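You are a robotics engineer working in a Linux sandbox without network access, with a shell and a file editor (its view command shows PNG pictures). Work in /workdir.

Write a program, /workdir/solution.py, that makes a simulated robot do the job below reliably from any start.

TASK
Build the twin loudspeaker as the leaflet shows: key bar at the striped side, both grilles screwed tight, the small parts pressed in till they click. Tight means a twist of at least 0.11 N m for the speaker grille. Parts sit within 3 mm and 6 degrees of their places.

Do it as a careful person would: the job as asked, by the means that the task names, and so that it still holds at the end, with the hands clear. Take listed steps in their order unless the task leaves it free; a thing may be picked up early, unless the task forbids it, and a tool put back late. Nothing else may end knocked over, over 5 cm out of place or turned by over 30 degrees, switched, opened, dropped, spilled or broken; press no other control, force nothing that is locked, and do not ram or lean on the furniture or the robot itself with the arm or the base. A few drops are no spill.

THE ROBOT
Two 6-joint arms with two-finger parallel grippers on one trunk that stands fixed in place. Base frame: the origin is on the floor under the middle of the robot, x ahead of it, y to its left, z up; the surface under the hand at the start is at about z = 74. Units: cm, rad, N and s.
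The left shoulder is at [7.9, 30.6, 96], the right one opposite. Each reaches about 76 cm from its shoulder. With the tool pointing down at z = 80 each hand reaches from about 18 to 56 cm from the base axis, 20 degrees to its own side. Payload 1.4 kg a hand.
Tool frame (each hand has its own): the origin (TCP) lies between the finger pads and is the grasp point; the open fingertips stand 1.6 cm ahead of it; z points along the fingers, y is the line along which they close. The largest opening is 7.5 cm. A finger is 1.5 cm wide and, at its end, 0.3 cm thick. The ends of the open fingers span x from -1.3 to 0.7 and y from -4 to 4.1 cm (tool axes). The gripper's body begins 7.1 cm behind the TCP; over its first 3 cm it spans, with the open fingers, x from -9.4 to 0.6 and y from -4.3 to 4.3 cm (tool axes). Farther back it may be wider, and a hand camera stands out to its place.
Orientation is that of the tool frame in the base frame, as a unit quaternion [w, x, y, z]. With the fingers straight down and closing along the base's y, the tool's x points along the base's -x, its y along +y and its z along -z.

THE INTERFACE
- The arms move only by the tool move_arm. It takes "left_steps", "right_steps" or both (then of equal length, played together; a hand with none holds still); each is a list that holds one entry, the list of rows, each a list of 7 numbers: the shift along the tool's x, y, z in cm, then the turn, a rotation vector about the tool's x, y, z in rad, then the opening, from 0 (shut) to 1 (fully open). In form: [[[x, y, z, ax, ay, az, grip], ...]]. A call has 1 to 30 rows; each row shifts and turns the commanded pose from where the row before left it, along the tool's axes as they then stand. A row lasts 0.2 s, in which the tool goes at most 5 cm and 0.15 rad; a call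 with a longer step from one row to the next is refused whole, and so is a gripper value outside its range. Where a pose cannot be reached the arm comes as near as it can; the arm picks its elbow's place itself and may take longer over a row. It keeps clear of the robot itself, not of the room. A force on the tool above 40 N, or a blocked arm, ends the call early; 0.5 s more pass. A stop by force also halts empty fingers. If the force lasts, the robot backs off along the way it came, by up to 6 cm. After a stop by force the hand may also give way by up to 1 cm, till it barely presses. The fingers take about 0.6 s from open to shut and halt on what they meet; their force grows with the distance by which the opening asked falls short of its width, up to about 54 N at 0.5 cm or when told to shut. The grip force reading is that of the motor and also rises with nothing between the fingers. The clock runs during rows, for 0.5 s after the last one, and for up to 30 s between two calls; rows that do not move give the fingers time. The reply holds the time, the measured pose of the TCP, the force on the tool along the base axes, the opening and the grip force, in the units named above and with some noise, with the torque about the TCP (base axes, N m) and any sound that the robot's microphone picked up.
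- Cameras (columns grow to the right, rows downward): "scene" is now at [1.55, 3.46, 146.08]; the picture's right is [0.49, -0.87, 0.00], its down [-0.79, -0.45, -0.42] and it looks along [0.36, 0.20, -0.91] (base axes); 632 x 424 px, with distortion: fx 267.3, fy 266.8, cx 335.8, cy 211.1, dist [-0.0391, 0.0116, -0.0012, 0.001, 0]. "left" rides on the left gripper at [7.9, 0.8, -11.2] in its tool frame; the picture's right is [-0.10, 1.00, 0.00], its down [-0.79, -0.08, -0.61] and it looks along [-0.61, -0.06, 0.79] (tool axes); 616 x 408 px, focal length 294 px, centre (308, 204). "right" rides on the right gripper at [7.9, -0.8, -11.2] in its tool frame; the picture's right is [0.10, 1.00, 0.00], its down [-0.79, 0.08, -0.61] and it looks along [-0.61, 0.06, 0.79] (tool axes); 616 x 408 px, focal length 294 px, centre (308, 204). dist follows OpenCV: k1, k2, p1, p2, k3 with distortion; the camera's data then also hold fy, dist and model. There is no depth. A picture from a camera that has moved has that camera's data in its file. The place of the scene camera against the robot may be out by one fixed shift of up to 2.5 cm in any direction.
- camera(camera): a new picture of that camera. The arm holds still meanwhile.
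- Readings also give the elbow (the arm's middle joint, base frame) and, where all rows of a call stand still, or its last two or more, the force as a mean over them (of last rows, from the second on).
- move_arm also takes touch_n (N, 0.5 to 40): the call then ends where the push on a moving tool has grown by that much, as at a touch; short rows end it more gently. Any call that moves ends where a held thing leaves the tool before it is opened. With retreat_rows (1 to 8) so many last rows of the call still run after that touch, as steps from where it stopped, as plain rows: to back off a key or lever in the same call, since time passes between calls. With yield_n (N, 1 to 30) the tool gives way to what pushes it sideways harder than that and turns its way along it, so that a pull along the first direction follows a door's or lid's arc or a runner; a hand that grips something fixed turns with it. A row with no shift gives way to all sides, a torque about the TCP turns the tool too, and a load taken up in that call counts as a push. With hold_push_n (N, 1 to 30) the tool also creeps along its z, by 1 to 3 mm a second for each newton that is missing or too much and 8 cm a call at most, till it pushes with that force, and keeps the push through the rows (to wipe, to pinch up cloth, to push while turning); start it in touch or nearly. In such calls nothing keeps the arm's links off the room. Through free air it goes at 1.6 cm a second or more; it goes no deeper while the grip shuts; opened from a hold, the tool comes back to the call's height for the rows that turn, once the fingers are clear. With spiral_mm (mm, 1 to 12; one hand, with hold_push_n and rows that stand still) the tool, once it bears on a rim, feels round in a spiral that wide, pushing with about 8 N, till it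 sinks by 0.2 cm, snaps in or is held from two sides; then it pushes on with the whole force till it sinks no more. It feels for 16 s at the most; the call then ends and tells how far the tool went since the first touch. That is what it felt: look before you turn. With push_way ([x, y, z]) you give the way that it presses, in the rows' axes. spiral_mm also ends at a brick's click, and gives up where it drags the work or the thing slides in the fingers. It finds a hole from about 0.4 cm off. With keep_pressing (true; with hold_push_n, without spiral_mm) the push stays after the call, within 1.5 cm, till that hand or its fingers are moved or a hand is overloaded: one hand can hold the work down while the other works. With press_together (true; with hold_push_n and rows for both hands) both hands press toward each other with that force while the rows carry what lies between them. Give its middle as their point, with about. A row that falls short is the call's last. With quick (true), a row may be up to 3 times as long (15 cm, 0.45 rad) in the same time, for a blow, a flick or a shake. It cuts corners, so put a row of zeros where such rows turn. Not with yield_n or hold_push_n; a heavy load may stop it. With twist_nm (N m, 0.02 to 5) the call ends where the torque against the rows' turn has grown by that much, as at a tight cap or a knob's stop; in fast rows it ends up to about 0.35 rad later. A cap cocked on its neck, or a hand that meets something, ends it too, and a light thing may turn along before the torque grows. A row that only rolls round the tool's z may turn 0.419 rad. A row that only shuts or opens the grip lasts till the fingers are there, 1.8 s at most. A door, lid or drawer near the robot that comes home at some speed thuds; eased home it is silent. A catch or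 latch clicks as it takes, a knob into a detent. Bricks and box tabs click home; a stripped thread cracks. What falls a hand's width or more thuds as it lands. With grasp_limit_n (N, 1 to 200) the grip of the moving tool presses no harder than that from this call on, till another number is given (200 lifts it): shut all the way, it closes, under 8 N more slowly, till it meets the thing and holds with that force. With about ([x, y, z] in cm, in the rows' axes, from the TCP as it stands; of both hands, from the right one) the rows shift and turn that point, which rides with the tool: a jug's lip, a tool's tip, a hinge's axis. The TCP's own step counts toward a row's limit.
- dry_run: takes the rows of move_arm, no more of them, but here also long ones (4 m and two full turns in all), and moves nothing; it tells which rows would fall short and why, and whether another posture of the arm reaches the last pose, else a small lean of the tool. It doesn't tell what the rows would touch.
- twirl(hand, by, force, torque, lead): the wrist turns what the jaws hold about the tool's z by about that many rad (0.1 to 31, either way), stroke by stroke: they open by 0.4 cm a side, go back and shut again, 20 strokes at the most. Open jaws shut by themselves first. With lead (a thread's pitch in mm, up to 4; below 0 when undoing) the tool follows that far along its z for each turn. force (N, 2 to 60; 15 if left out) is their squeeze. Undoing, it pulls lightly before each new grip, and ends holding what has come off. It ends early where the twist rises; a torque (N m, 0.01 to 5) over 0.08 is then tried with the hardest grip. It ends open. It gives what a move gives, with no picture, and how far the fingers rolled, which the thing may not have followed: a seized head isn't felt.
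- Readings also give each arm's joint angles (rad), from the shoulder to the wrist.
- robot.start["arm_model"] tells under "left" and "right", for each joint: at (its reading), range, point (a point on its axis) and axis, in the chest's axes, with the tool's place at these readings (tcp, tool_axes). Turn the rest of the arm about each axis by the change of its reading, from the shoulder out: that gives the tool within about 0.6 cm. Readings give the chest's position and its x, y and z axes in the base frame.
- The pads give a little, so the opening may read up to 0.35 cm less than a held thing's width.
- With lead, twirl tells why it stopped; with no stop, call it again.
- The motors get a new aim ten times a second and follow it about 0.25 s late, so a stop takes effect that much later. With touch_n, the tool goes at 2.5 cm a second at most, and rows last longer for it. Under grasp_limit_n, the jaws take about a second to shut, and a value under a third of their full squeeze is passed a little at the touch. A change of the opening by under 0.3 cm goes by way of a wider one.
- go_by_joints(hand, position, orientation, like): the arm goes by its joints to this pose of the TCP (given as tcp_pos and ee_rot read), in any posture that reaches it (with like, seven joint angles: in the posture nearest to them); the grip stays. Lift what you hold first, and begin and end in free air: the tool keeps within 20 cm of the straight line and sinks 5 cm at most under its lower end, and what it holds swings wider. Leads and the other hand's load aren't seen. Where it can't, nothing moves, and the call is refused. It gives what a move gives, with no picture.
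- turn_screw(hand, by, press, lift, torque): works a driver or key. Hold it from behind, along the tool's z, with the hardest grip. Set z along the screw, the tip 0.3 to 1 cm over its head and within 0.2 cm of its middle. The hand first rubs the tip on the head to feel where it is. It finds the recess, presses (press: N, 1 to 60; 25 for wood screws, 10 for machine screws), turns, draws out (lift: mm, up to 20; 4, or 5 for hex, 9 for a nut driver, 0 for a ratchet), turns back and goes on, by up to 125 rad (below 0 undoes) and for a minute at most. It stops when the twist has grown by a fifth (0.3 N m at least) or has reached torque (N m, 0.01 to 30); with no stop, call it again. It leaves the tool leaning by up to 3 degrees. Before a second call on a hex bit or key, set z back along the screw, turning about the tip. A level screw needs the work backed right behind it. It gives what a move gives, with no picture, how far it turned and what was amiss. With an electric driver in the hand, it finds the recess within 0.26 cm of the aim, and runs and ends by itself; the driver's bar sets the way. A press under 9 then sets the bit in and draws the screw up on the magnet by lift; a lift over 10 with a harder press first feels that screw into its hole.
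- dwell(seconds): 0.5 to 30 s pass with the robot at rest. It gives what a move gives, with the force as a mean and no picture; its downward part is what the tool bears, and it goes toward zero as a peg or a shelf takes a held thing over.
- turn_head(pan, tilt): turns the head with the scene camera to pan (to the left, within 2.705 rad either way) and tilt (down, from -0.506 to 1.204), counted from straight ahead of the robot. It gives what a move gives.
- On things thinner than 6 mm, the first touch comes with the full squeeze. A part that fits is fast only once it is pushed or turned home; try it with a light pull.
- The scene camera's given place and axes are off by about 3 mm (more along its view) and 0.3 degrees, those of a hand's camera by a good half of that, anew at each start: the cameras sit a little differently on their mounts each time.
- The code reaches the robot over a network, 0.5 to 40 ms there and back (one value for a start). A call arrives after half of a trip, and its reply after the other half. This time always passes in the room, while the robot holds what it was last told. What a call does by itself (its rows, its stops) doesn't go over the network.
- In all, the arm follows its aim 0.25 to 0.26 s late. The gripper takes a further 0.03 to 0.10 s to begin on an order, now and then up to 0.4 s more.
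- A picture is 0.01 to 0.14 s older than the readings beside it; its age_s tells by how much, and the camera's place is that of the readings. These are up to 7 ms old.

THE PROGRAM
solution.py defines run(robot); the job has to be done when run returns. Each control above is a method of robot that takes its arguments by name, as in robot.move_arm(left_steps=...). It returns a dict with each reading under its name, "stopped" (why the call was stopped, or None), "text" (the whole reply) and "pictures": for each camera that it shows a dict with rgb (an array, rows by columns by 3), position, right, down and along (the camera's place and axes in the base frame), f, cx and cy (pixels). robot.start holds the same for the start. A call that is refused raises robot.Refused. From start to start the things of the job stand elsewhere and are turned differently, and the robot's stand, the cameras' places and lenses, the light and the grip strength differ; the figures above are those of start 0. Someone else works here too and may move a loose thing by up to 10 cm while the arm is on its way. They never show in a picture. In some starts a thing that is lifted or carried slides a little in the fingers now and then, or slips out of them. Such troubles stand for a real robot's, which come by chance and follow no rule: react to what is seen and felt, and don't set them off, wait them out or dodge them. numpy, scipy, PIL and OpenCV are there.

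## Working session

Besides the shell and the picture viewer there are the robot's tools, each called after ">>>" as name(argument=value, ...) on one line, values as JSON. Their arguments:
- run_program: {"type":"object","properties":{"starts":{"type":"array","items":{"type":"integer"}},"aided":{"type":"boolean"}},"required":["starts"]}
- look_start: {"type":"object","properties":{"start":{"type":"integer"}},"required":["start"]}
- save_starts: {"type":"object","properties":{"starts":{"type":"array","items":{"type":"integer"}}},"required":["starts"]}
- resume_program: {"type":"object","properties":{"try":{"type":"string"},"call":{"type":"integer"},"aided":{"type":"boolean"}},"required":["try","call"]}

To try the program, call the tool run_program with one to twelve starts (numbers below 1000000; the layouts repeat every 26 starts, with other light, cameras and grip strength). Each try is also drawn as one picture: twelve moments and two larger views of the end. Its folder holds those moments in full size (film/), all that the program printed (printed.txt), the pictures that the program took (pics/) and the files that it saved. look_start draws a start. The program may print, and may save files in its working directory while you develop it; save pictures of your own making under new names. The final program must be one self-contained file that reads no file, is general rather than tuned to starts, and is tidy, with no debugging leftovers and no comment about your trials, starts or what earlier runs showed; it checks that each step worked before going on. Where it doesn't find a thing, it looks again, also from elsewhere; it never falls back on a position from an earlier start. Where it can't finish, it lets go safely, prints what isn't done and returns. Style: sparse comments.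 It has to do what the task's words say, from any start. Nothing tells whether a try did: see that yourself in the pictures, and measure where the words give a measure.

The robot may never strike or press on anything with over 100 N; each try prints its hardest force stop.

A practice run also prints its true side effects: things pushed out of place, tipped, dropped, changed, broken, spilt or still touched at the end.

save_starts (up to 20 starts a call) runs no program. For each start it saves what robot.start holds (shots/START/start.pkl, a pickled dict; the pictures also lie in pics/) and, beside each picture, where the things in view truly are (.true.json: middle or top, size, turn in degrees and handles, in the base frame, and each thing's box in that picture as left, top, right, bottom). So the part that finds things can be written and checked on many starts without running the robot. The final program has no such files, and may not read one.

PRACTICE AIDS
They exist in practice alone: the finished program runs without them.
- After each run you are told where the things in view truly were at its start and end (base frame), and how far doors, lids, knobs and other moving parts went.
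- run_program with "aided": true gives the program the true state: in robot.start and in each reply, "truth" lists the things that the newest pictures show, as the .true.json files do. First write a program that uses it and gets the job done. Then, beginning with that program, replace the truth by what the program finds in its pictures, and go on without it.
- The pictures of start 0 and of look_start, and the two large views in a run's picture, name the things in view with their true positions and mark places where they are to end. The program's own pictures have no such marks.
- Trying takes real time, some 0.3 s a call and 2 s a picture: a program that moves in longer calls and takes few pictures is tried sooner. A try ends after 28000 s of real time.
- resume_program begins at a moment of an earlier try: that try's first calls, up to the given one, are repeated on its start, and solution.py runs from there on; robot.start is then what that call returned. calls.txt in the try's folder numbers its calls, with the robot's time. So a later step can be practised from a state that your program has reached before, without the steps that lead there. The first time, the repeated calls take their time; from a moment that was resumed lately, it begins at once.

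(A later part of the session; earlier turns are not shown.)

>>> run_program(starts=[4,9,12,13], aided=true)

```text
start 4: the program ran to its end; ended at 780 s after 342 calls; force stops 0; side effects: none; picture: runs/046_start4/film.png
truly, at the start (base frame, cm): speaker case middle [54.5, 14.0, 76.5], turned 98.0 degrees; battery pack middle [70.8, 52.0, 74.9], turned -24.0 degrees; amplifier board middle [34.8, 60.5, 74.7], turned -75.0 degrees; damping pad middle [64.8, 35.5, 75.0], turned -56.0 degrees; baffle plate middle [45.3, 40.7, 74.7], turned -17.0 degrees; speaker driver middle [28.0, -9.6, 75.5], turned 24.0 degrees; speaker driver middle [28.1, 9.9, 75.5], turned -101.0 degrees; radio module middle [73.7, -4.4, 74.7], turned 28.0 degrees; push rivet middle [44.6, 13.0, 75.0], turned -139.0 degrees; push rivet middle [43.0, 18.0, 75.0], turned 21.0 degrees; push rivet middle [61.5, -0.7, 75.0], turned 177.0 degrees; push rivet middle [54.9, -36.1, 75.0], turned -1.0 degrees; speaker grille middle [41.0, -24.0, 74.6], turned 87.0 degrees; speaker grille middle [50.9, -25.5, 74.6], turned -40.0 degrees; tweeter middle [70.7, -18.4, 75.1], turned 7.0 degrees; bass tube middle [60.2, -30.2, 75.7], turned -105.0 degrees
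truly, at the end (base frame, cm): speaker case middle [54.5, 14.0, 76.5], turned 98.0 degrees; battery pack middle [36.1, 27.8, 74.9], turned -29.0 degrees; amplifier board middle [34.8, 60.5, 74.7], turned -75.0 degrees; damping pad middle [53.8, 67.7, 75.0], turned -171.0 degrees; damping pad middle [64.8, 35.5, 75.0], turned -56.0 degrees; baffle plate middle [45.3, 40.7, 74.7], turned -17.0 degrees; speaker driver middle [28.0, -9.6, 75.5], turned 24.0 degrees; speaker driver middle [28.1, 9.9, 75.5], turned -101.0 degrees; radio module middle [39.7, 3.8, 74.6], turned 31.0 degrees; push rivet middle [44.6, 13.0, 75.0], turned -139.0 degrees; push rivet middle [43.0, 18.0, 75.0], turned 21.0 degrees; push rivet middle [54.9, -36.1, 75.0], turned -1.0 degrees; speaker grille middle [37.2, -18.5, 74.6], turned 92.0 degrees; speaker grille middle [50.9, -25.5, 74.6], turned -40.0 degrees; tweeter middle [70.7, -18.4, 75.1], turned 7.0 degrees; bass tube middle [60.2, -30.2, 75.7], turned -105.0 degrees
 ]
TRUTH [('radio mo', [39.9, 3.6, 74.6], 61.0, 37)]
shift radio at 40.1, 4.0 right pitch 10 [39.51  3.72 74.09] tilt 38
  grip miss [-0.41  0.06  0.24]  width 2.5 of 2.24 22.1 199
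   held match 0.51 of 119 1 [0.93 0.   2.08] [-9.99 36.74 29.37]  203
  set down [-1.35  0.01 -0.08] [-0.21  0.12  0.37]
TRUTH [('radio mo', [39.7, 3.8, 74.6], 31.0, 37)]
shift radio at 39.9, 4.0 right pitch 10 [39.72  3.51 74.09] tilt 38
  grip miss [-0.41 -0.14 -0.59]  width 2.11 of 2.24 21.2 219
   held match 0.49 of 116 2 [0.97 0.   2.48] [-20.    34.7   57.45]  223
  set down [ 0.26 -0.37 -0.59] [-0.12  0.04  0.08]
TRUTH [('radio mo', [40.0, 3.8, 74.6], 60.0, 37)]
shift radio at 40.1, 4.0 right pitch 10 [39.51  3.72 74.09] tilt 38
  grip miss [-0.46  0.43 -0.62]  width 2.13 of 2.24 22.9 242
   held match 0.40 of 116 13 [ 0.95 -0.01  2.41] [-8.23 30.46 29.8 ]  246
  set down [-1.63 -2.62 -1.15] [-0.38  0.29  0.04]
TRUTH [('radio mo', [39.7, 3.6, 74.6], 32.0, 37)]
shift radio at 39.9, 3.8 right pitch 10 [39.72  3.51 74.09] tilt 38
  grip miss [-0.66 -0.24 -0.18]  width 2.49 of 2.24 22.6 261
   held match 0.50 of 122 1 [ 0.88 -0.01  2.37] [-20.28  34.12  57.18]  265
  set down [ 0.8  -0.74 -0.31] [-0.42 -0.16 -0.11]
TRUTH [('radio mo', [40.0, 3.7, 74.6], 61.0, 37)]
shift radio at 40.0, 3.9 right pitch 10 [39.51  3.72 74.09] tilt 38
  grip miss [-0.45  0.13  0.36]  width 2.12 of 2.24 22.3 281
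   held match 0.51 of 117 2 [ 1.1  -0.    2.29] [-9.21 34.88 29.66]  285
  set down [-1.48 -0.65 -0.26] [-0.04  0.13  0.29]
TRUTH [('radio mo', [39.7, 3.8, 74.6], 31.0, 37)]
TRUTH [('battery ', [70.8, 52.0, 74.9], -24.0, 0)]
rake battery at 71.7, 51.8 True pitch 57 [0.05 0.28 1.58] depth 4.0 6.5 [0.26 0.11 0.31] [-0.4 -0.1  2.6] 304
  drawn [-6.12 -2.1   0.08] [ 5.5  3.2 -1. ] 306
  rethink battery [65.99 49.96] 0 1 m0.74 margin 39 of 197 ['0.74/0.55'] [('battery', 180)]
  rethink battery [65.82 49.94] 0 2 m0.68 margin 61 of 346 ['0.74/0.55', '0.61/0.51'] [('battery', 180)]
TRUTH [('battery ', [65.2, 50.1, 74.9], -28.0, 0)]
now [(battery at 65.9, 50.0, np.float64(63.2), 0)]
== state raked after call 313 real 671 s, cpu 236
shift battery at 65.9, 50.0 left pitch 52 [36. 28. 74.] tilt 0
  grip miss [ 0.25  0.17 -0.54]  width 3.65 of 3.7 23.0 328
   held match 0.38 of 56 14 [1.26 0.01 1.49] [ -0.44   0.45 149.99]  334
  set down [1.71 0.44 1.49] [ 0.06 -0.75  0.04]
TRUTH [('battery ', [36.1, 27.8, 74.9], -29.0, 0)]
BROUGHT battery at 36.4, 27.8
== state end after call 342 real 712 s, cpu 237

start 9: the program ran to its end; ended at 261 s after 122 calls; force stops 0; side effects: none; picture: runs/046_start9/film.png
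truly, at the start (base frame, cm): speaker case middle [57.0, 14.8, 76.5], turned 0.0 degrees; battery pack middle [68.4, 47.3, 74.9], turned -63.0 degrees; amplifier board middle [47.3, 51.7, 74.7], turned 67.0 degrees; damping pad middle [65.3, 57.4, 75.0], turned -124.0 degrees; damping pad middle [29.9, 55.0, 75.0], turned 13.0 degrees; baffle plate middle [42.3, 33.2, 74.7], turned 33.0 degrees; speaker driver middle [35.2, 3.6, 75.5], turned -30.0 degrees; speaker driver middle [77.1, -8.5, 75.5], turned -32.0 degrees; radio module middle [46.5, -11.0, 74.9], turned -66.0 degrees; push rivet middle [41.2, -3.6, 75.0], turned -141.0 degrees; push rivet middle [26.1, -1.0, 75.0], turned 35.0 degrees; push rivet middle [27.8, -26.9, 75.0], turned -50.0 degrees; push rivet middle [42.7, 6.8, 75.0], turned -14.0 degrees; speaker grille middle [36.1, -17.1, 74.6], turned 172.0 degrees; speaker grille middle [39.4, -35.5, 74.6], turned -167.0 degrees; tweeter middle [65.6, -1.2, 75.1], turned 82.0 degrees
truly, at the end (base frame, cm): speaker case middle [57.0, 14.8, 76.5], turned 0.0 degrees; battery pack middle [68.4, 47.3, 74.9], turned -63.0 degrees; amplifier board middle [47.3, 51.7, 74.7], turned 67.0 degrees; damping pad middle [65.3, 57.4, 75.0], turned -124.0 degrees; damping pad middle [29.9, 55.0, 75.0], turned 13.0 degrees; baffle plate middle [42.3, 33.2, 74.7], turned 33.0 degrees; speaker driver middle [35.2, 3.6, 75.5], turned -30.0 degrees; speaker driver middle [32.1, -7.5, 75.5], turned -5.0 degrees; radio module middle [46.5, -11.0, 74.9], turned -66.0 degrees; push rivet middle [41.2, -3.6, 75.0], turned -141.0 degrees; push rivet middle [26.1, -1.0, 75.0], turned 35.0 degrees; push rivet middle [27.8, -26.9, 75.0], turned -50.0 degrees; push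 rivet middle [42.7, 6.8, 75.0], turned -14.0 degrees; speaker grille middle [36.1, -17.1, 74.6], turned 172.0 degrees; speaker grille middle [39.4, -35.5, 74.6], turned -167.0 degrees; tweeter middle [65.6, -1.2, 75.1], turned 82.0 degrees
m0.84 margin 11 of 42 ['0.84/0.94'] [('yellow', 180)]
  rethink knob [ 39.49 -29.05] 0 2 m0.77 margin 41 of 76 ['0.76/0.57', '0.77/0.16'] [('knob', 46)]
  rethink white [ 46.87 -11.29] 0 1 m0.51 margin 5 of 19 ['0.51/-0.00'] [('rivet', 90)]
  rethink rivet [ 27.69 -27.23] 0 1 m0.64 margin 13 of 23 ['0.64/0.33'] [('rivet', 90)]
  rethink tube [ 55.6 -25.1] 0 1 m0.62 margin 33 of 60 ['0.62/0.70'] [('tube', 88)]
  rethink radio [ 46.39 -11.48] 40 1 m0.86 margin 57 of 88 ['0.86/0.45'] [('radio', 0)]
  rethink radio [ 46.44 -11.4 ] 36 2 m0.79 margin 103 of 161 ['0.86/0.45', '0.74/0.36'] [('radio', 106)]
== state inspected after call 66 real 162 s, cpu 50
FAR [(driver at 77.1, -9.1, np.float64(74.1))]
TRUTH [('speaker ', [35.2, 3.6, 75.5], -30.0, 0), ('speaker ', [77.1, -8.5, 75.5], -32.0, 0)]
rake driver at 77.2, -9.1 False pitch 63 [ 0.05 -0.28  1.58] depth 0.8 6.5 [ 0.02 -0.01 -0.15] [-10.2  -2.5   5.1] 73
  drawn [-7.78 -2.14 -3.15] [ 5.9  1.9 -2.5] 75
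  rethink driver [75.28 -9.11] 70 1 m0.69 margin 36 of 81 ['0.69/0.83'] [('driver', 0)]
  rethink driver [75.63 -9.45] 70 2 m0.69 margin 80 of 161 ['0.68/0.83', '0.70/0.76'] [('driver', 0)]
TRUTH [('speaker ', [35.2, 3.6, 75.5], -30.0, 0), ('speaker ', [75.7, -8.8, 75.7], -58.0, 67)]
now [(driver at 35.4, 3.2, np.float64(39.8), 0), (driver at 75.6, -9.5, np.float64(72.6), 70)]
== state raked after call 82 real 181 s, cpu 53
TRUTH [('speaker ', [35.2, 3.6, 75.5], -30.0, 0), ('speaker ', [75.7, -8.8, 75.7], -58.0, 67)]
rake driver at 75.5, -9.5 True pitch 66 [ 0.05 -0.28  1.58] depth 3.3 6.5 [-0.05  0.04 -0.39] [-7.6 -1.8  1.8] 89
  drawn [-6.43 -1.67 -0.45] [ 5.7  1.8 -0.6] 91
  rethink driver [ 71.45 -10.28] 68 1 m0.65 margin 43 of 107 ['0.65/0.80'] [('driver', 0)]
  rethink driver [ 71.7 -10.6] 69 2 m0.72 margin 105 of 232 ['0.71/0.80', '0.73/0.78'] [('driver', 0)]
TRUTH [('speaker ', [35.2, 3.6, 75.5], -30.0, 0), ('speaker ', [71.8, -10.0, 75.7], -57.0, 67)]
now [(driver at 35.4, 3.2, np.float64(39.8), 0), (driver at 71.7, -10.6, np.float64(68.5), 69)]
== state raked after call 98 real 200 s, cpu 55
shift driver at 71.7, -10.6 right pitch 52 [32. -8. 74.] tilt 0
  grip miss [1.64 0.45 0.22]  width 4.22 of 4.4 20.9 110
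   held match 0.85 of 73 1 [-0.36 -0.02  3.6 ] [ -1.2   -0.16 -49.91]  114
  set down [-0.09 -0.61  1.15] [-0.02 -0.08 -0.01]
TRUTH [('speaker ', [35.2, 3.6, 75.5], -30.0, 0), ('speaker ', [32.1, -7.5, 75.5], -5.0, 0)]
BROUGHT driver at 32.1, -8.0
== state end after call 122 real 218 s, cpu 56

start 12: the program ran to its end; ended at 265 s after 131 calls; force stops 0; side effects: none; picture: runs/046_start12/film.png
truly, at the start (base frame, cm): speaker case middle [54.7, 5.9, 76.5], turned 107.0 degrees; battery pack middle [35.7, 7.5, 74.9], turned 141.0 degrees; amplifier board middle [54.1, 38.2, 74.7], turned -38.0 degrees; damping pad middle [41.5, 16.5, 75.0], turned 121.0 degrees; damping pad middle [51.6, 23.0, 75.0], turned 77.0 degrees; baffle plate middle [35.7, 41.3, 74.7], turned 70.0 degrees; speaker driver middle [36.4, -20.1, 75.5], turned 43.0 degrees; speaker driver middle [29.7, -5.0, 75.5], turned 50.0 degrees; radio module middle [77.7, -34.1, 74.7], turned 137.0 degrees; push rivet middle [45.6, -21.5, 75.0], turned 25.0 degrees; push rivet middle [35.4, -40.6, 75.0], turned -140.0 degrees; push rivet middle [65.0, -18.7, 75.0], turned -135.0 degrees; push rivet middle [62.0, -11.0, 75.0], turned 153.0 degrees; speaker grille middle [43.5, -29.3, 74.6], turned 131.0 degrees; speaker grille middle [56.5, -47.0, 74.6], turned 143.0 degrees; tweeter middle [27.9, -33.1, 75.1], turned 142.0 degrees
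truly, at the end (base frame, cm): speaker case middle [54.7, 5.9, 76.5], turned 107.0 degrees; battery pack middle [35.7, 7.5, 74.9], turned 141.0 degrees; amplifier board middle [54.1, 38.2, 74.7], turned -38.0 degrees; damping pad middle [41.5, 16.5, 75.0], turned 121.0 degrees; damping pad middle [51.6, 23.0, 75.0], turned 77.0 degrees; baffle plate middle [35.7, 41.3, 74.7], turned 70.0 degrees; speaker driver middle [36.4, -20.1, 75.5], turned 43.0 degrees; speaker driver middle [29.7, -5.0, 75.5], turned 50.0 degrees; radio module middle [42.2, -52.0, 74.7], turned 150.0 degrees; push rivet middle [45.6, -21.5, 75.0], turned 25.0 degrees; push rivet middle [35.4, -40.6, 75.0], turned -140.0 degrees; push rivet middle [65.0, -18.7, 75.0], turned -135.0 degrees; push rivet middle [62.0, -11.0, 75.0], turned 153.0 degrees; speaker grille middle [43.5, -29.3, 74.6], turned 131.0 degrees; speaker grille middle [56.5, -47.0, 74.6], turned 143.0 degrees; tweeter middle [27.9, -33.1, 75.1], turned 142.0 degrees
6/0.78'] [('rivet', 180)]
  rethink rivet [ 45.63 -21.68] 0 1 m0.73 margin 15 of 32 ['0.73/0.53'] [('rivet', 67)]
  rethink white [ 37.47 -20.93] 60 1 m0.74 margin 3 of 14 ['0.74/0.71'] [('knob', 0)]
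  rethink red [ 41.77 -37.3 ] 0 2 m0.76 margin 20 of 56 ['0.77/0.64', '0.76/0.43'] [('red', 62)]
  rethink knob [ 56.08 -33.56] 0 2 m0.80 margin 24 of 68 ['0.78/0.53', '0.83/0.24'] [('knob', 88)]
  rethink rivet [ 35.32 -40.7 ] 0 2 m0.68 margin 19 of 57 ['0.66/0.78', '0.69/0.06'] [('white', 0)]
  rethink radio [ 77.11 -34.13] 0 1 m0.64 margin 28 of 43 ['0.64/0.37'] [('radio', 180)]
  rethink tweeter [ 28.03 -33.1 ] 0 1 m0.80 margin 14 of 52 ['0.80/0.56'] [('tweeter', 68)]
  rethink driver [ 36.49 -20.  ] 0 1 m0.90 margin 86 of 131 ['0.90/0.60'] [('driver', 180)]
  rethink knob [ 34.91 -21.64] 0 1 m0.55 margin 7 of 16 ['0.55/-0.17'] [('rivet', 71)]
  rethink rivet [ 62.06 -11.06] 0 2 m0.77 margin 21 of 55 ['0.78/0.24', '0.76/-0.04'] [('rivet', 61)]
== state inspected after call 65 real 173 s, cpu 62
FAR [(radio at 77.5, -34.2, np.float64(71.6))]
TRUTH [('radio mo', [77.7, -34.1, 74.7], 137.0, 0)]
rake radio at 77.6, -34.2 True pitch 57 [0.05 0.28 1.58] depth 2.6 6.5 [ 0.08 -0.1  -0.02] [-9.8  0.6  3.8] 72
  drawn [-6.56  0.48 -0.24] [ 8.4  0.6 -1.4] 74
  rethink radio [ 71.9  -34.35] 36 1 m0.53 margin 4 of 22 ['0.53/0.13'] [('radio', 37)]
TRUTH [('radio mo', [71.9, -34.2, 74.6], 142.0, 37)]
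now []
== state raked after call 79 real 189 s, cpu 64
search ['radio'] [ 78.  -33.   74.8] 5.14
  rethink radio [ 71.89 -34.33] 37 1 m0.54 margin 14 of 32 ['0.54/0.21'] [('rivet', 92)]
  rethink radio [ 71.86 -34.46] 39 2 m0.56 margin 13 of 63 ['0.54/0.22', '0.58/0.27'] [('radio', 40)]
  rethink radio [ 72.14 -34.5 ] 34 3 m0.56 margin 26 of 89 ['0.54/0.21', '0.58/0.26', '0.55/0.47'] [('radio', 39)]
shift radio at 72.1, -34.5 right pitch 52 [ 41.51 -51.72  74.09] tilt 38
  grip miss [0.01 0.37 0.31]  width 2.11 of 2.24 22.2 97
   held match 0.69 of 57 0 [1.3  0.01 1.47] [  9.95  37.37 -28.97]  101
  set down [ 2.12  0.28 -1.25] [ 0.01 -0.21  0.19]
TRUTH [('radio mo', [42.0, -51.8, 74.6], 151.0, 37)]
shift radio at 42.1, -51.9 right pitch -0 [ 42. -52.  74.] tilt 0
  grip miss [ 0.05 -0.16 -0.25]  width 2.11 of 2.24 21.4 119
   held match 0.58 of 117 3 [ 0.6  -0.    2.72] [ -0.28  -0.2  -29.83]  123
  set down [ 0.46  0.12 -1.15] [-0.11 -0.18  0.05]
TRUTH [('radio mo', [42.2, -52.0, 74.7], 150.0, 0)]
BROUGHT radio at 42.1, -52.0
== state end after call 131 real 235 s, cpu 73

start 13: the program ran to its end; ended at 211 s after 110 calls; force stops 0; side effects: none; picture: runs/046_start13/film.png
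truly, at the start (base frame, cm): speaker case middle [55.6, 7.7, 76.5], turned -64.0 degrees; battery pack middle [57.3, 45.6, 74.9], turned -87.0 degrees; amplifier board middle [46.1, 44.7, 74.7], turned -96.0 degrees; damping pad middle [47.6, 53.1, 75.0], turned 104.0 degrees; damping pad middle [67.2, 26.5, 75.0], turned -163.0 degrees; baffle plate middle [36.8, 24.5, 74.7], turned 99.0 degrees; speaker driver middle [35.9, -35.9, 75.5], turned -89.0 degrees; speaker driver middle [78.1, -35.3, 75.5], turned 87.0 degrees; radio module middle [44.0, -36.0, 74.7], turned 76.0 degrees; push rivet middle [32.9, -7.9, 75.0], turned -5.0 degrees; push rivet middle [51.7, -16.6, 75.0], turned -161.0 degrees; push rivet middle [43.5, -18.4, 75.0], turned -93.0 degrees; speaker grille middle [34.4, -17.8, 74.6], turned -100.0 degrees; speaker grille middle [50.5, -37.0, 74.6], turned -76.0 degrees; bass tube middle [40.3, -25.5, 75.7], turned -38.0 degrees; white button middle [37.9, 7.7, 74.8], turned 66.0 degrees
truly, at the end (base frame, cm): speaker case middle [55.6, 7.7, 76.5], turned -64.0 degrees; battery pack middle [57.3, 45.6, 74.9], turned -87.0 degrees; amplifier board middle [46.1, 44.7, 74.7], turned -96.0 degrees; damping pad middle [47.6, 53.1, 75.0], turned 104.0 degrees; damping pad middle [67.2, 26.5, 75.0], turned -163.0 degrees; baffle plate middle [36.8, 24.5, 74.7], turned 99.0 degrees; speaker driver middle [35.9, -35.9, 75.5], turned -89.0 degrees; speaker driver middle [43.8, -46.0, 75.5], turned 68.0 degrees; radio module middle [44.0, -36.0, 74.7], turned 76.0 degrees; push rivet middle [32.9, -7.9, 75.0], turned -5.0 degrees; push rivet middle [51.7, -16.6, 75.0], turned -161.0 degrees; push rivet middle [54.5, -43.4, 75.0], turned -120.0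 degrees; speaker grille middle [34.4, -17.8, 74.6], turned -100.0 degrees; speaker grille middle [50.5, -37.0, 74.6], turned -76.0 degrees; tweeter middle [59.5, -42.7, 75.1], turned -126.0 degrees; bass tube middle [40.3, -25.5, 75.7], turned -38.0 degrees
n 32 of 209 ['0.91/0.61'] [('grille', 91)]
  rethink driver [ 36.25 -35.76] 0 1 m0.91 margin 62 of 177 ['0.91/0.87'] [('driver', 67)]
  rethink tube [ 40.67 -25.29] 0 1 m0.70 margin 44 of 76 ['0.70/0.75'] [('tube', 84)]
  rethink radio [ 44.29 -35.79] 0 1 m0.82 margin 27 of 65 ['0.82/0.52'] [('radio', 40)]
  rethink rivet [ 43.76 -18.19] 0 2 m0.67 margin 17 of 55 ['0.60/0.82', '0.73/0.52'] [('rivet', 68)]
  rethink driver [ 78.49 -34.82] 0 1 m0.81 margin 39 of 72 ['0.81/0.56'] [('driver', 69)]
  rethink red [ 50.65 -11.91] 0 2 m0.79 margin 24 of 66 ['0.81/0.72', '0.77/0.60'] [('red', 61)]
== state inspected after call 55 real 126 s, cpu 33
FAR [(driver at 78.4, -34.9, np.float64(72.6))]
TRUTH [('speaker ', [35.9, -35.9, 75.5], -89.0, 0), ('speaker ', [78.1, -35.3, 75.5], 87.0, 0)]
rake driver at 78.4, -34.9 True pitch 69 [0.05 0.28 1.58] depth 3.0 2.5 [ 0.18  0.03 -0.04] [-6.7  0.1  4.4] 63
  drawn [-2.39  0.2   0.03] [11.7  0.  -3.9] 65
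  rethink driver [ 76.13 -34.68] 0 1 m0.75 margin 51 of 87 ['0.75/0.61'] [('driver', 72)]
  rethink driver [ 76.08 -34.71] 0 2 m0.76 margin 90 of 164 ['0.75/0.61', '0.78/0.61'] [('driver', 69)]
TRUTH [('speaker ', [35.9, -35.9, 75.5], -89.0, 0), ('speaker ', [75.7, -35.1, 75.5], 88.0, 0)]
now [(driver at 36.2, -35.8, np.float64(30.8), 0), (driver at 76.0, -34.8, np.float64(70.1), 0)]
== state raked after call 72 real 144 s, cpu 35
TRUTH [('speaker ', [35.9, -35.9, 75.5], -89.0, 0), ('speaker ', [75.7, -35.1, 75.5], 88.0, 0)]
rake driver at 76.0, -34.7 True pitch 54 [0.05 0.28 1.58] depth 3.0 6.5 [0.23 0.   0.21] [-1.1 -0.6  2.5] 79
  drawn [-6.28  0.23  0.17] [ 7.8  0.  -1.3] 81
  rethink driver [ 69.69 -34.5 ] 0 1 m0.69 margin 83 of 167 ['0.69/0.67'] [('driver', 70)]
  rethink driver [ 69.7  -34.51] 0 2 m0.74 margin 162 of 312 ['0.69/0.67', '0.79/0.65'] [('driver', 65)]
TRUTH [('speaker ', [35.9, -35.9, 75.5], -89.0, 0), ('speaker ', [69.3, -34.8, 75.5], 87.0, 0)]
now [(driver at 36.3, -35.8, np.float64(30.8), 0), (driver at 69.6, -34.5, np.float64(63.8), 0)]
== state raked after call 88 real 162 s, cpu 38
shift driver at 69.6, -34.5 right pitch 40 [ 44. -46.  74.] tilt 0
  grip miss [-1.   -0.13  0.72]  width 4.31 of 4.4 21.5 98
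   held match 0.67 of 108 1 [ 2.01 -0.01  3.13] [  0.03   0.86 -18.91]  102
  set down [2.54 0.34 0.13] [-0.23 -0.04 -0.2 ]
TRUTH [('speaker ', [35.9, -35.9, 75.5], -89.0, 0), ('speaker ', [43.8, -46.0, 75.5], 68.0, 0)]
BROUGHT driver at 44.3, -46.0
== state end after call 110 real 181 s, cpu 39
```

```bash
cd /workdir; sed -n '/^== state inspected/,/tilt 38/p' runs/046_start4/printed.txt | cut -c1-170 | head -70; grep "== state" runs/046_start4/printed.txt; grep -c rethink runs/046_start4/printed.txt
```

```text
== state inspected after call 149 real 466 s, cpu 205
FAR [(battery at 71.5, 51.8, np.float64(69.0)), (radio at 73.6, -4.8, np.float64(72.2))]
TRUTH [('radio mo', [73.7, -4.4, 74.7], 28.0, 0)]
rake radio at 73.6, -4.7 True pitch 57 [ 0.05 -0.28  1.58] depth 2.2 6.5 [ 0.04 -0.01 -0.16] [2.3 0.4 0.3] 155
  drawn [-6.11 -2.24 -0.21] [ 9.3  2.3 -2.9] 157
  rethink radio [67.86 -6.19] 37 1 m0.46 margin 16 of 24 ['0.46/0.60'] [('rivet', 73)]
  rethink radio [67.87 -5.99] 36 2 m0.54 margin 9 of 54 ['0.46/0.59', '0.62/0.56'] [('radio', 37)]
  rethink radio [68.07 -6.1 ] 36 3 m0.51 margin 31 of 73 ['0.46/0.60', '0.62/0.57', '0.44/0.39'] [('radio', 37)]
TRUTH [('radio mo', [67.9, -5.9, 74.6], 13.0, 37)]
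now [(radio at 68.1, -6.1, np.float64(66.6), 36)]
== state raked after call 171 real 502 s, cpu 210
shift radio at 68.1, -6.1 right pitch 46 [39.72  3.51 74.09] tilt 38
== state inspected after call 149 real 466 s, cpu 205
== state raked after call 171 real 502 s, cpu 210
== state raked after call 313 real 671 s, cpu 236
== state end after call 342 real 712 s, cpu 237
67
```

```bash
cd /workdir; sed -n '1,/^== state inspected/p' runs/046_start4/printed.txt | cut -c1-150 | head -90; ls runs/046_start4/o0[01]*.jpg | sed 's/.*o0//;s/.jpg//' | tr '\n' ' '
```

```text
bearings True 0 38
  rethink pad [54.43 67.61] 0 1 m0.79 margin 38 of 97 ['0.79/0.76'] [('pad', 104)]
  rethink amplifier [35.55 60.3 ] 0 1 m0.57 margin 153 of 153 ['0.57/0.60'] []
  rethink amplifier [35.52 60.35] 0 2 m0.49 margin 138 of 193 ['0.57/0.60', '0.41/0.08'] [('knob', 40)]
  rethink knob [34.82 58.84] 41 1 m0.52 margin 4 of 17 ['0.52/0.10'] [('rivet', 89)]
  rethink rivet [34.88 59.29] 0 1 m0.55 margin 3 of 22 ['0.55/0.02'] [('white', 62)]
  rethink battery [71.34 51.6 ] 0 1 m0.62 margin 20 of 86 ['0.62/0.49'] [('battery', 180)]
  rethink pad [65.24 35.29] 0 1 m0.78 margin 18 of 115 ['0.78/0.87'] [('pad', 77)]
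  rethink red [38.52 13.13] 0 1 m0.73 margin 8 of 32 ['0.73/0.77'] [('red', 180)]
  rethink rivet [43.27 17.99] 0 1 m0.64 margin 11 of 27 ['0.64/0.68'] [('rivet', 88)]
  rethink rivet [44.93 12.94] 0 1 m0.64 margin 10 of 24 ['0.64/0.57'] [('rivet', 93)]
  rethink driver [28.3   9.95] 0 1 m0.83 margin 129 of 456 ['0.83/0.75'] [('driver', 67)]
  rethink red [38.57 13.09] 0 2 m0.71 margin 19 of 64 ['0.73/0.77', '0.69/0.60'] [('red', 64)]
  rethink white [41.6  -5.29] 0 1 m0.81 margin 15 of 28 ['0.81/0.57'] [('white', 58)]
  rethink rivet [29.64 10.42] 89 1 m0.21 margin -15 of -15 ['0.21/-0.18'] [('red', 59)]
  rethink knob [57.01 -1.  ] 42 1 m0.60 margin 0 of 7 ['0.60/0.00'] [('rivet', 67)]
  rethink rivet [61.55 -0.9 ] 0 1 m0.76 margin 11 of 28 ['0.76/0.22'] [('rivet', 67)]
  rethink tweeter [54.59 -0.03] 74 1 m0.28 margin 0 of 4 ['0.28/0.21'] [('tweeter', 0)]
  rethink rivet [54.38  0.07] 69 1 m0.34 margin 0 of 7 ['0.34/0.74'] [('white', 60)]
  rethink battery [50.43 -5.51] 87 1 m0.12 margin 14 of 34 ['0.12/0.70'] [('battery', 0)]
  rethink radio [73.71 -4.71] 0 1 m0.63 margin 31 of 51 ['0.63/0.55'] [('radio', 37)]
  rethink grille [ 50.62 -25.69] 0 1 m0.87 margin 97 of 198 ['0.87/0.70'] [('grille', 89)]
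  rethink tube [ 59.86 -30.54] 0 1 m0.53 margin 21 of 44 ['0.53/0.65'] [('tube', 83)]
  rethink rivet [ 54.45 -36.4 ] 0 1 m0.69 margin 13 of 29 ['0.69/0.65'] [('rivet', 180)]
  rethink tube [ 60.13 -30.82] 0 2 m0.63 margin 79 of 155 ['0.53/0.64', '0.70/0.82'] [('tube', 180)]
  rethink tweeter [ 70.84 -18.97] 0 1 m0.73 margin 14 of 46 ['0.73/0.17'] [('tweeter', 175)]
  rethink knob [ 34.24 -13.7 ] 0 1 m0.49 margin 6 of 35 ['0.49/0.52'] [('knob', 180)]
  rethink rivet [ 42.45 -23.63] 0 1 m0.58 margin 1 of 18 ['0.58/0.05'] [('rivet', 71)]
  rethink knob [ 34.17 -13.61] 0 2 m0.63 margin 32 of 81 ['0.49/0.52', '0.76/0.42'] [('tweeter', 164)]
  rethink grille [ 40.85 -23.97] 0 1 m0.86 margin 23 of 44 ['0.86/0.43'] [('grille', 93)]
  rethink yellow [ 45.99 -12.68] 180 1 m0.84 margin 4 of 21 ['0.84/0.59'] [('yellow', 0)]
  rethink driver [27.89 -9.15] 0 1 m0.88 margin 79 of 110 ['0.88/0.56'] [('driver', 68)]
  rethink rivet [ 41.67 -23.85] 0 1 m0.58 margin 6 of 24 ['0.58/0.07'] [('yellow', 180)]
  rethink yellow [ 45.91 -12.43] 180 1 m0.81 margin 3 of 17 ['0.81/0.49'] [('yellow', 0)]
  rethink white [ 39.7  -23.12] 0 1 m0.56 margin 3 of 16 ['0.56/-0.26'] [('knob', 46)]
  rethink grille [ 40.75 -24.04] 0 2 m0.82 margin 9 of 18 ['0.86/0.43', '0.80/-0.34'] [('tweeter', 0)]
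  rethink yellow [ 45.89 -12.49] 180 2 m0.84 margin 14 of 40 ['0.87/0.59', '0.81/0.49'] [('yellow', 0)]
  rethink grille [ 37.08 -18.53] 0 1 m0.85 margin 75 of 236 ['0.85/0.65'] [('grille', 90)]
  rethink tweeter [ 41.01 -21.7 ] 0 3 m0.20 margin -42 of -42 ['0.37/0.36', '0.36/-0.17', '0.06/-0.38'] [('grille', 0)]
  rethink tweeter [ 36.19 -17.08] 162 1 m0.53 margin 7 of 52 ['0.53/0.59'] [('tweeter', 72)]
  rethink driver [27.92 -9.71] 67 1 m0.48 margin 1 of 17 ['0.48/0.27'] [('knob', 0)]
  rethink grille [ 37.06 -18.46] 0 2 m0.87 margin 177 of 304 ['0.85/0.65', '0.88/0.06'] [('grille', 92)]
  rethink tweeter [ 35.9  -19.17] 162 1 m0.54 margin 5 of 30 ['0.54/0.26'] [('knob', 46)]
  rethink tweeter [ 36.28 -16.98] 162 2 m0.54 margin 7 of 62 ['0.54/0.59', '0.55/-0.03'] [('tweeter', 71)]
  rethink grille [ 37.08 -18.44] 0 1 m0.85 margin 59 of 102 ['0.85/0.19'] [('tweeter', 162)]
  rethink tweeter [ 36.45 -17.15] 164 3 m0.50 margin 31 of 102 ['0.52/0.58', '0.54/-0.03', '0.45/0.55'] [('tweeter', 70)]
  rethink knob [43.8   1.47] 0 1 m0.11 margin 1 of 4 ['0.11/0.13'] [('tweeter', 0)]
  rethink tweeter [44.14  3.2 ] 0 1 m0.08 margin 1 of 5 ['0.08/0.15'] [('knob', 0)]
  rethink white [57.    2.65] 0 1 m0.44 margin 6 of 10 ['0.44/0.99'] [('driver', 180)]
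  rethink white [55.42  3.  ] 60 1 m0.60 margin 1 of 4 ['0.60/0.84'] [('rivet', 91)]
  rethink white [57.22  2.72] 0 1 m0.50 margin 8 of 11 ['0.50/0.99'] [('knob', 180)]
  rethink rivet [50.52  3.71] 0 1 m0.72 margin 6 of 10 ['0.72/0.72'] [('rivet', 70)]
  rethink yellow [ 45.74 -12.96] 180 1 m0.81 margin 5 of 22 ['0.81/0.45'] [('white', 180)]
  rethink white [70.16  1.95] 91 1 m0.50 margin 0 of 3 ['0.50/0.43'] [('rivet', 91)]
  rethink yellow [ 45.85 -12.92] 180 2 m0.81 margin 9 of 42 ['0.82/0.45', '0.80/0.43'] [('white', 180)]
  rethink knob [54.    0.33] 41 1 m0.80 margin 12 of 19 ['0.80/-0.23'] [('white', 0)]
  rethink white [70.95  2.29] 88 2 m0.38 margin 1 of 4 ['0.49/0.43', '0.34/0.00'] [('rivet', 89)]
  rethink yellow [ 45.79 -12.77] 180 1 m0.77 margin 5 of 41 ['0.77/0.62'] [('yellow', 98)]
  rethink yellow [ 45.78 -12.78] 180 2 m0.78 margin 12 of 73 ['0.77/0.62', '0.78/0.62'] [('yellow', 95)]
  rethink rivet [29.12 -9.57] 67 1 m0.62 margin 6 of 6 ['0.62/0.04'] []
  rethink rivet [52.47  0.26] 90 1 m0.36 margin 6 of 6 ['0.36/0.89'] [('yellow', 90)]
  rethink tweeter [ 70.72 -18.74] 0 1 m0.60 margin 18 of 30 ['0.60/0.15'] [('tweeter', 168)]
  rethink tweeter [ 70.74 -18.72] 0 2 m0.64 margin 35 of 57 ['0.60/0.15', '0.68/0.20'] [('tweeter', 172)]
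== state inspected after call 149 real 466 s, cpu 205
000 012 014 016 018 020 022 026 028 030 032 034 036 040 042 044 046 048 050 052 054 059 061 063 065 067 069 071 073 075 077 080 082 084 086 088 090 092 095 097 099 101 103 105 108 110 112 116 118 120 124 126 128 130 132 134 136 139 141 143 145 147 149 152 162 167 171 174 180 185 192 195 198 
```

```bash
cd /workdir && ls && wc -l src/* && cat mk.sh && cat sub.py && cat dev/t2.py
```

```text
__pycache__
a_.py
aims.py
an.sh
b1.txt
b2.txt
bench.py
cal.py
cal1.py
cal2.py
cal20.pkl
cal25.pkl
cal3.py
cal4.py
col.py
col2.py
crops.py
data.py
depth.py
dev
e1.py
e10.py
e11.py
e12.py
e2.py
e3.py
e4.py
e5.py
e6.py
e7.py
e8.py
e9.py
f1.py
f2.py
f3.py
fa.py
fit_case.py
fit_finger.py
fit_knob.py
fit_parts.py
fit_pins.py
fit_pins2.py
fit_pins3.py
gap.py
grid.py
idt.py
idw.py
ins.sh
k1.py
k2.py
k3.py
kc.py
kn.py
lagchk.py
lg.sh
lib.py
lv.py
mk.sh
mont.py
off.py
ov.py
p1.py
p2.py
p3.py
padcal.pkl
padcal.py
padcal2.py
pics
pin.py
q1.py
q10.py
q11.py
q12.py
q13.py
q14.py
q15.py
q16.py
q17.py
q2.py
q3.py
q4.py
q5.py
q6.py
q7.py
q8.py
q9.py
r1.py
r2.py
r3.py
r4.py
r5.py
runs
seen.py
shots
side.py
solution.py
src
src_036
src_037
src_041
src_044
src_045
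start0
sub.py
sv.py
t1.py
truths.py
v
zo.py
zz.py
   152 src/a_geom.py
   334 src/b_track.py
    60 src/c_hand.py
   204 src/d_parts.py
    78 src/e_belief.py
   285 src/f_arm.py
   109 src/g_things.py
   230 src/h_find.py
   162 src/i_sight.py
   323 src/j_motion.py
   288 src/k_plan.py
   503 src/l_handle.py
   290 src/m_job.py
  3018 total
#!/bin/bash
# concatenate src (+ an optional dev file that overrides run) into solution.py
cat src/*.py "$@" > solution.py; python -m py_compile solution.py
def sub(path, a, b, n=1):
    import glob
    path=glob.glob('/workdir/src/'+path+'*')[0] if '/' not in path else path
    s=open(path).read()
    assert s.count(a)>=1, (path, a)
    assert n==0 or s.count(a)==n, (path, a, s.count(a))
    open(path,'w').write(s.replace(a,b))
class Cap(Exception): pass
def run(robot):
    robot=Spy(robot);W=Job(robot)
    _f=globals()['flush']
    def capped():
        _f()
        if time.time()-T0>2900 and not getattr(W,'capped',0): W.capped=1;raise Cap()
    globals()['flush']=capped
    try:
        W.get_ready();print(W.things)
        print({k:len(W.named(k))-K.count for k,K in KINDS.items() if len(W.named(k))!=K.count},[(t,round(np.degrees(t.pose.tilt))) for t in W.things if t.pose.tilt>.1]);save(W,'inspected')
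        W.attempt(W.bring_case);save(W,'case')
        for seat in W.plan:
            try: W.attempt(W.fit,seat);save(W,seat.name)
            except Trouble:
                traceback.print_exc();save(W,'failed '+seat.name)
                if seat.name in('amplifier','baffle'): raise
                W.recover(None)
        W.finish();save(W,'end')
    except Exception: traceback.print_exc();save(W,'failed')
    flush()
```

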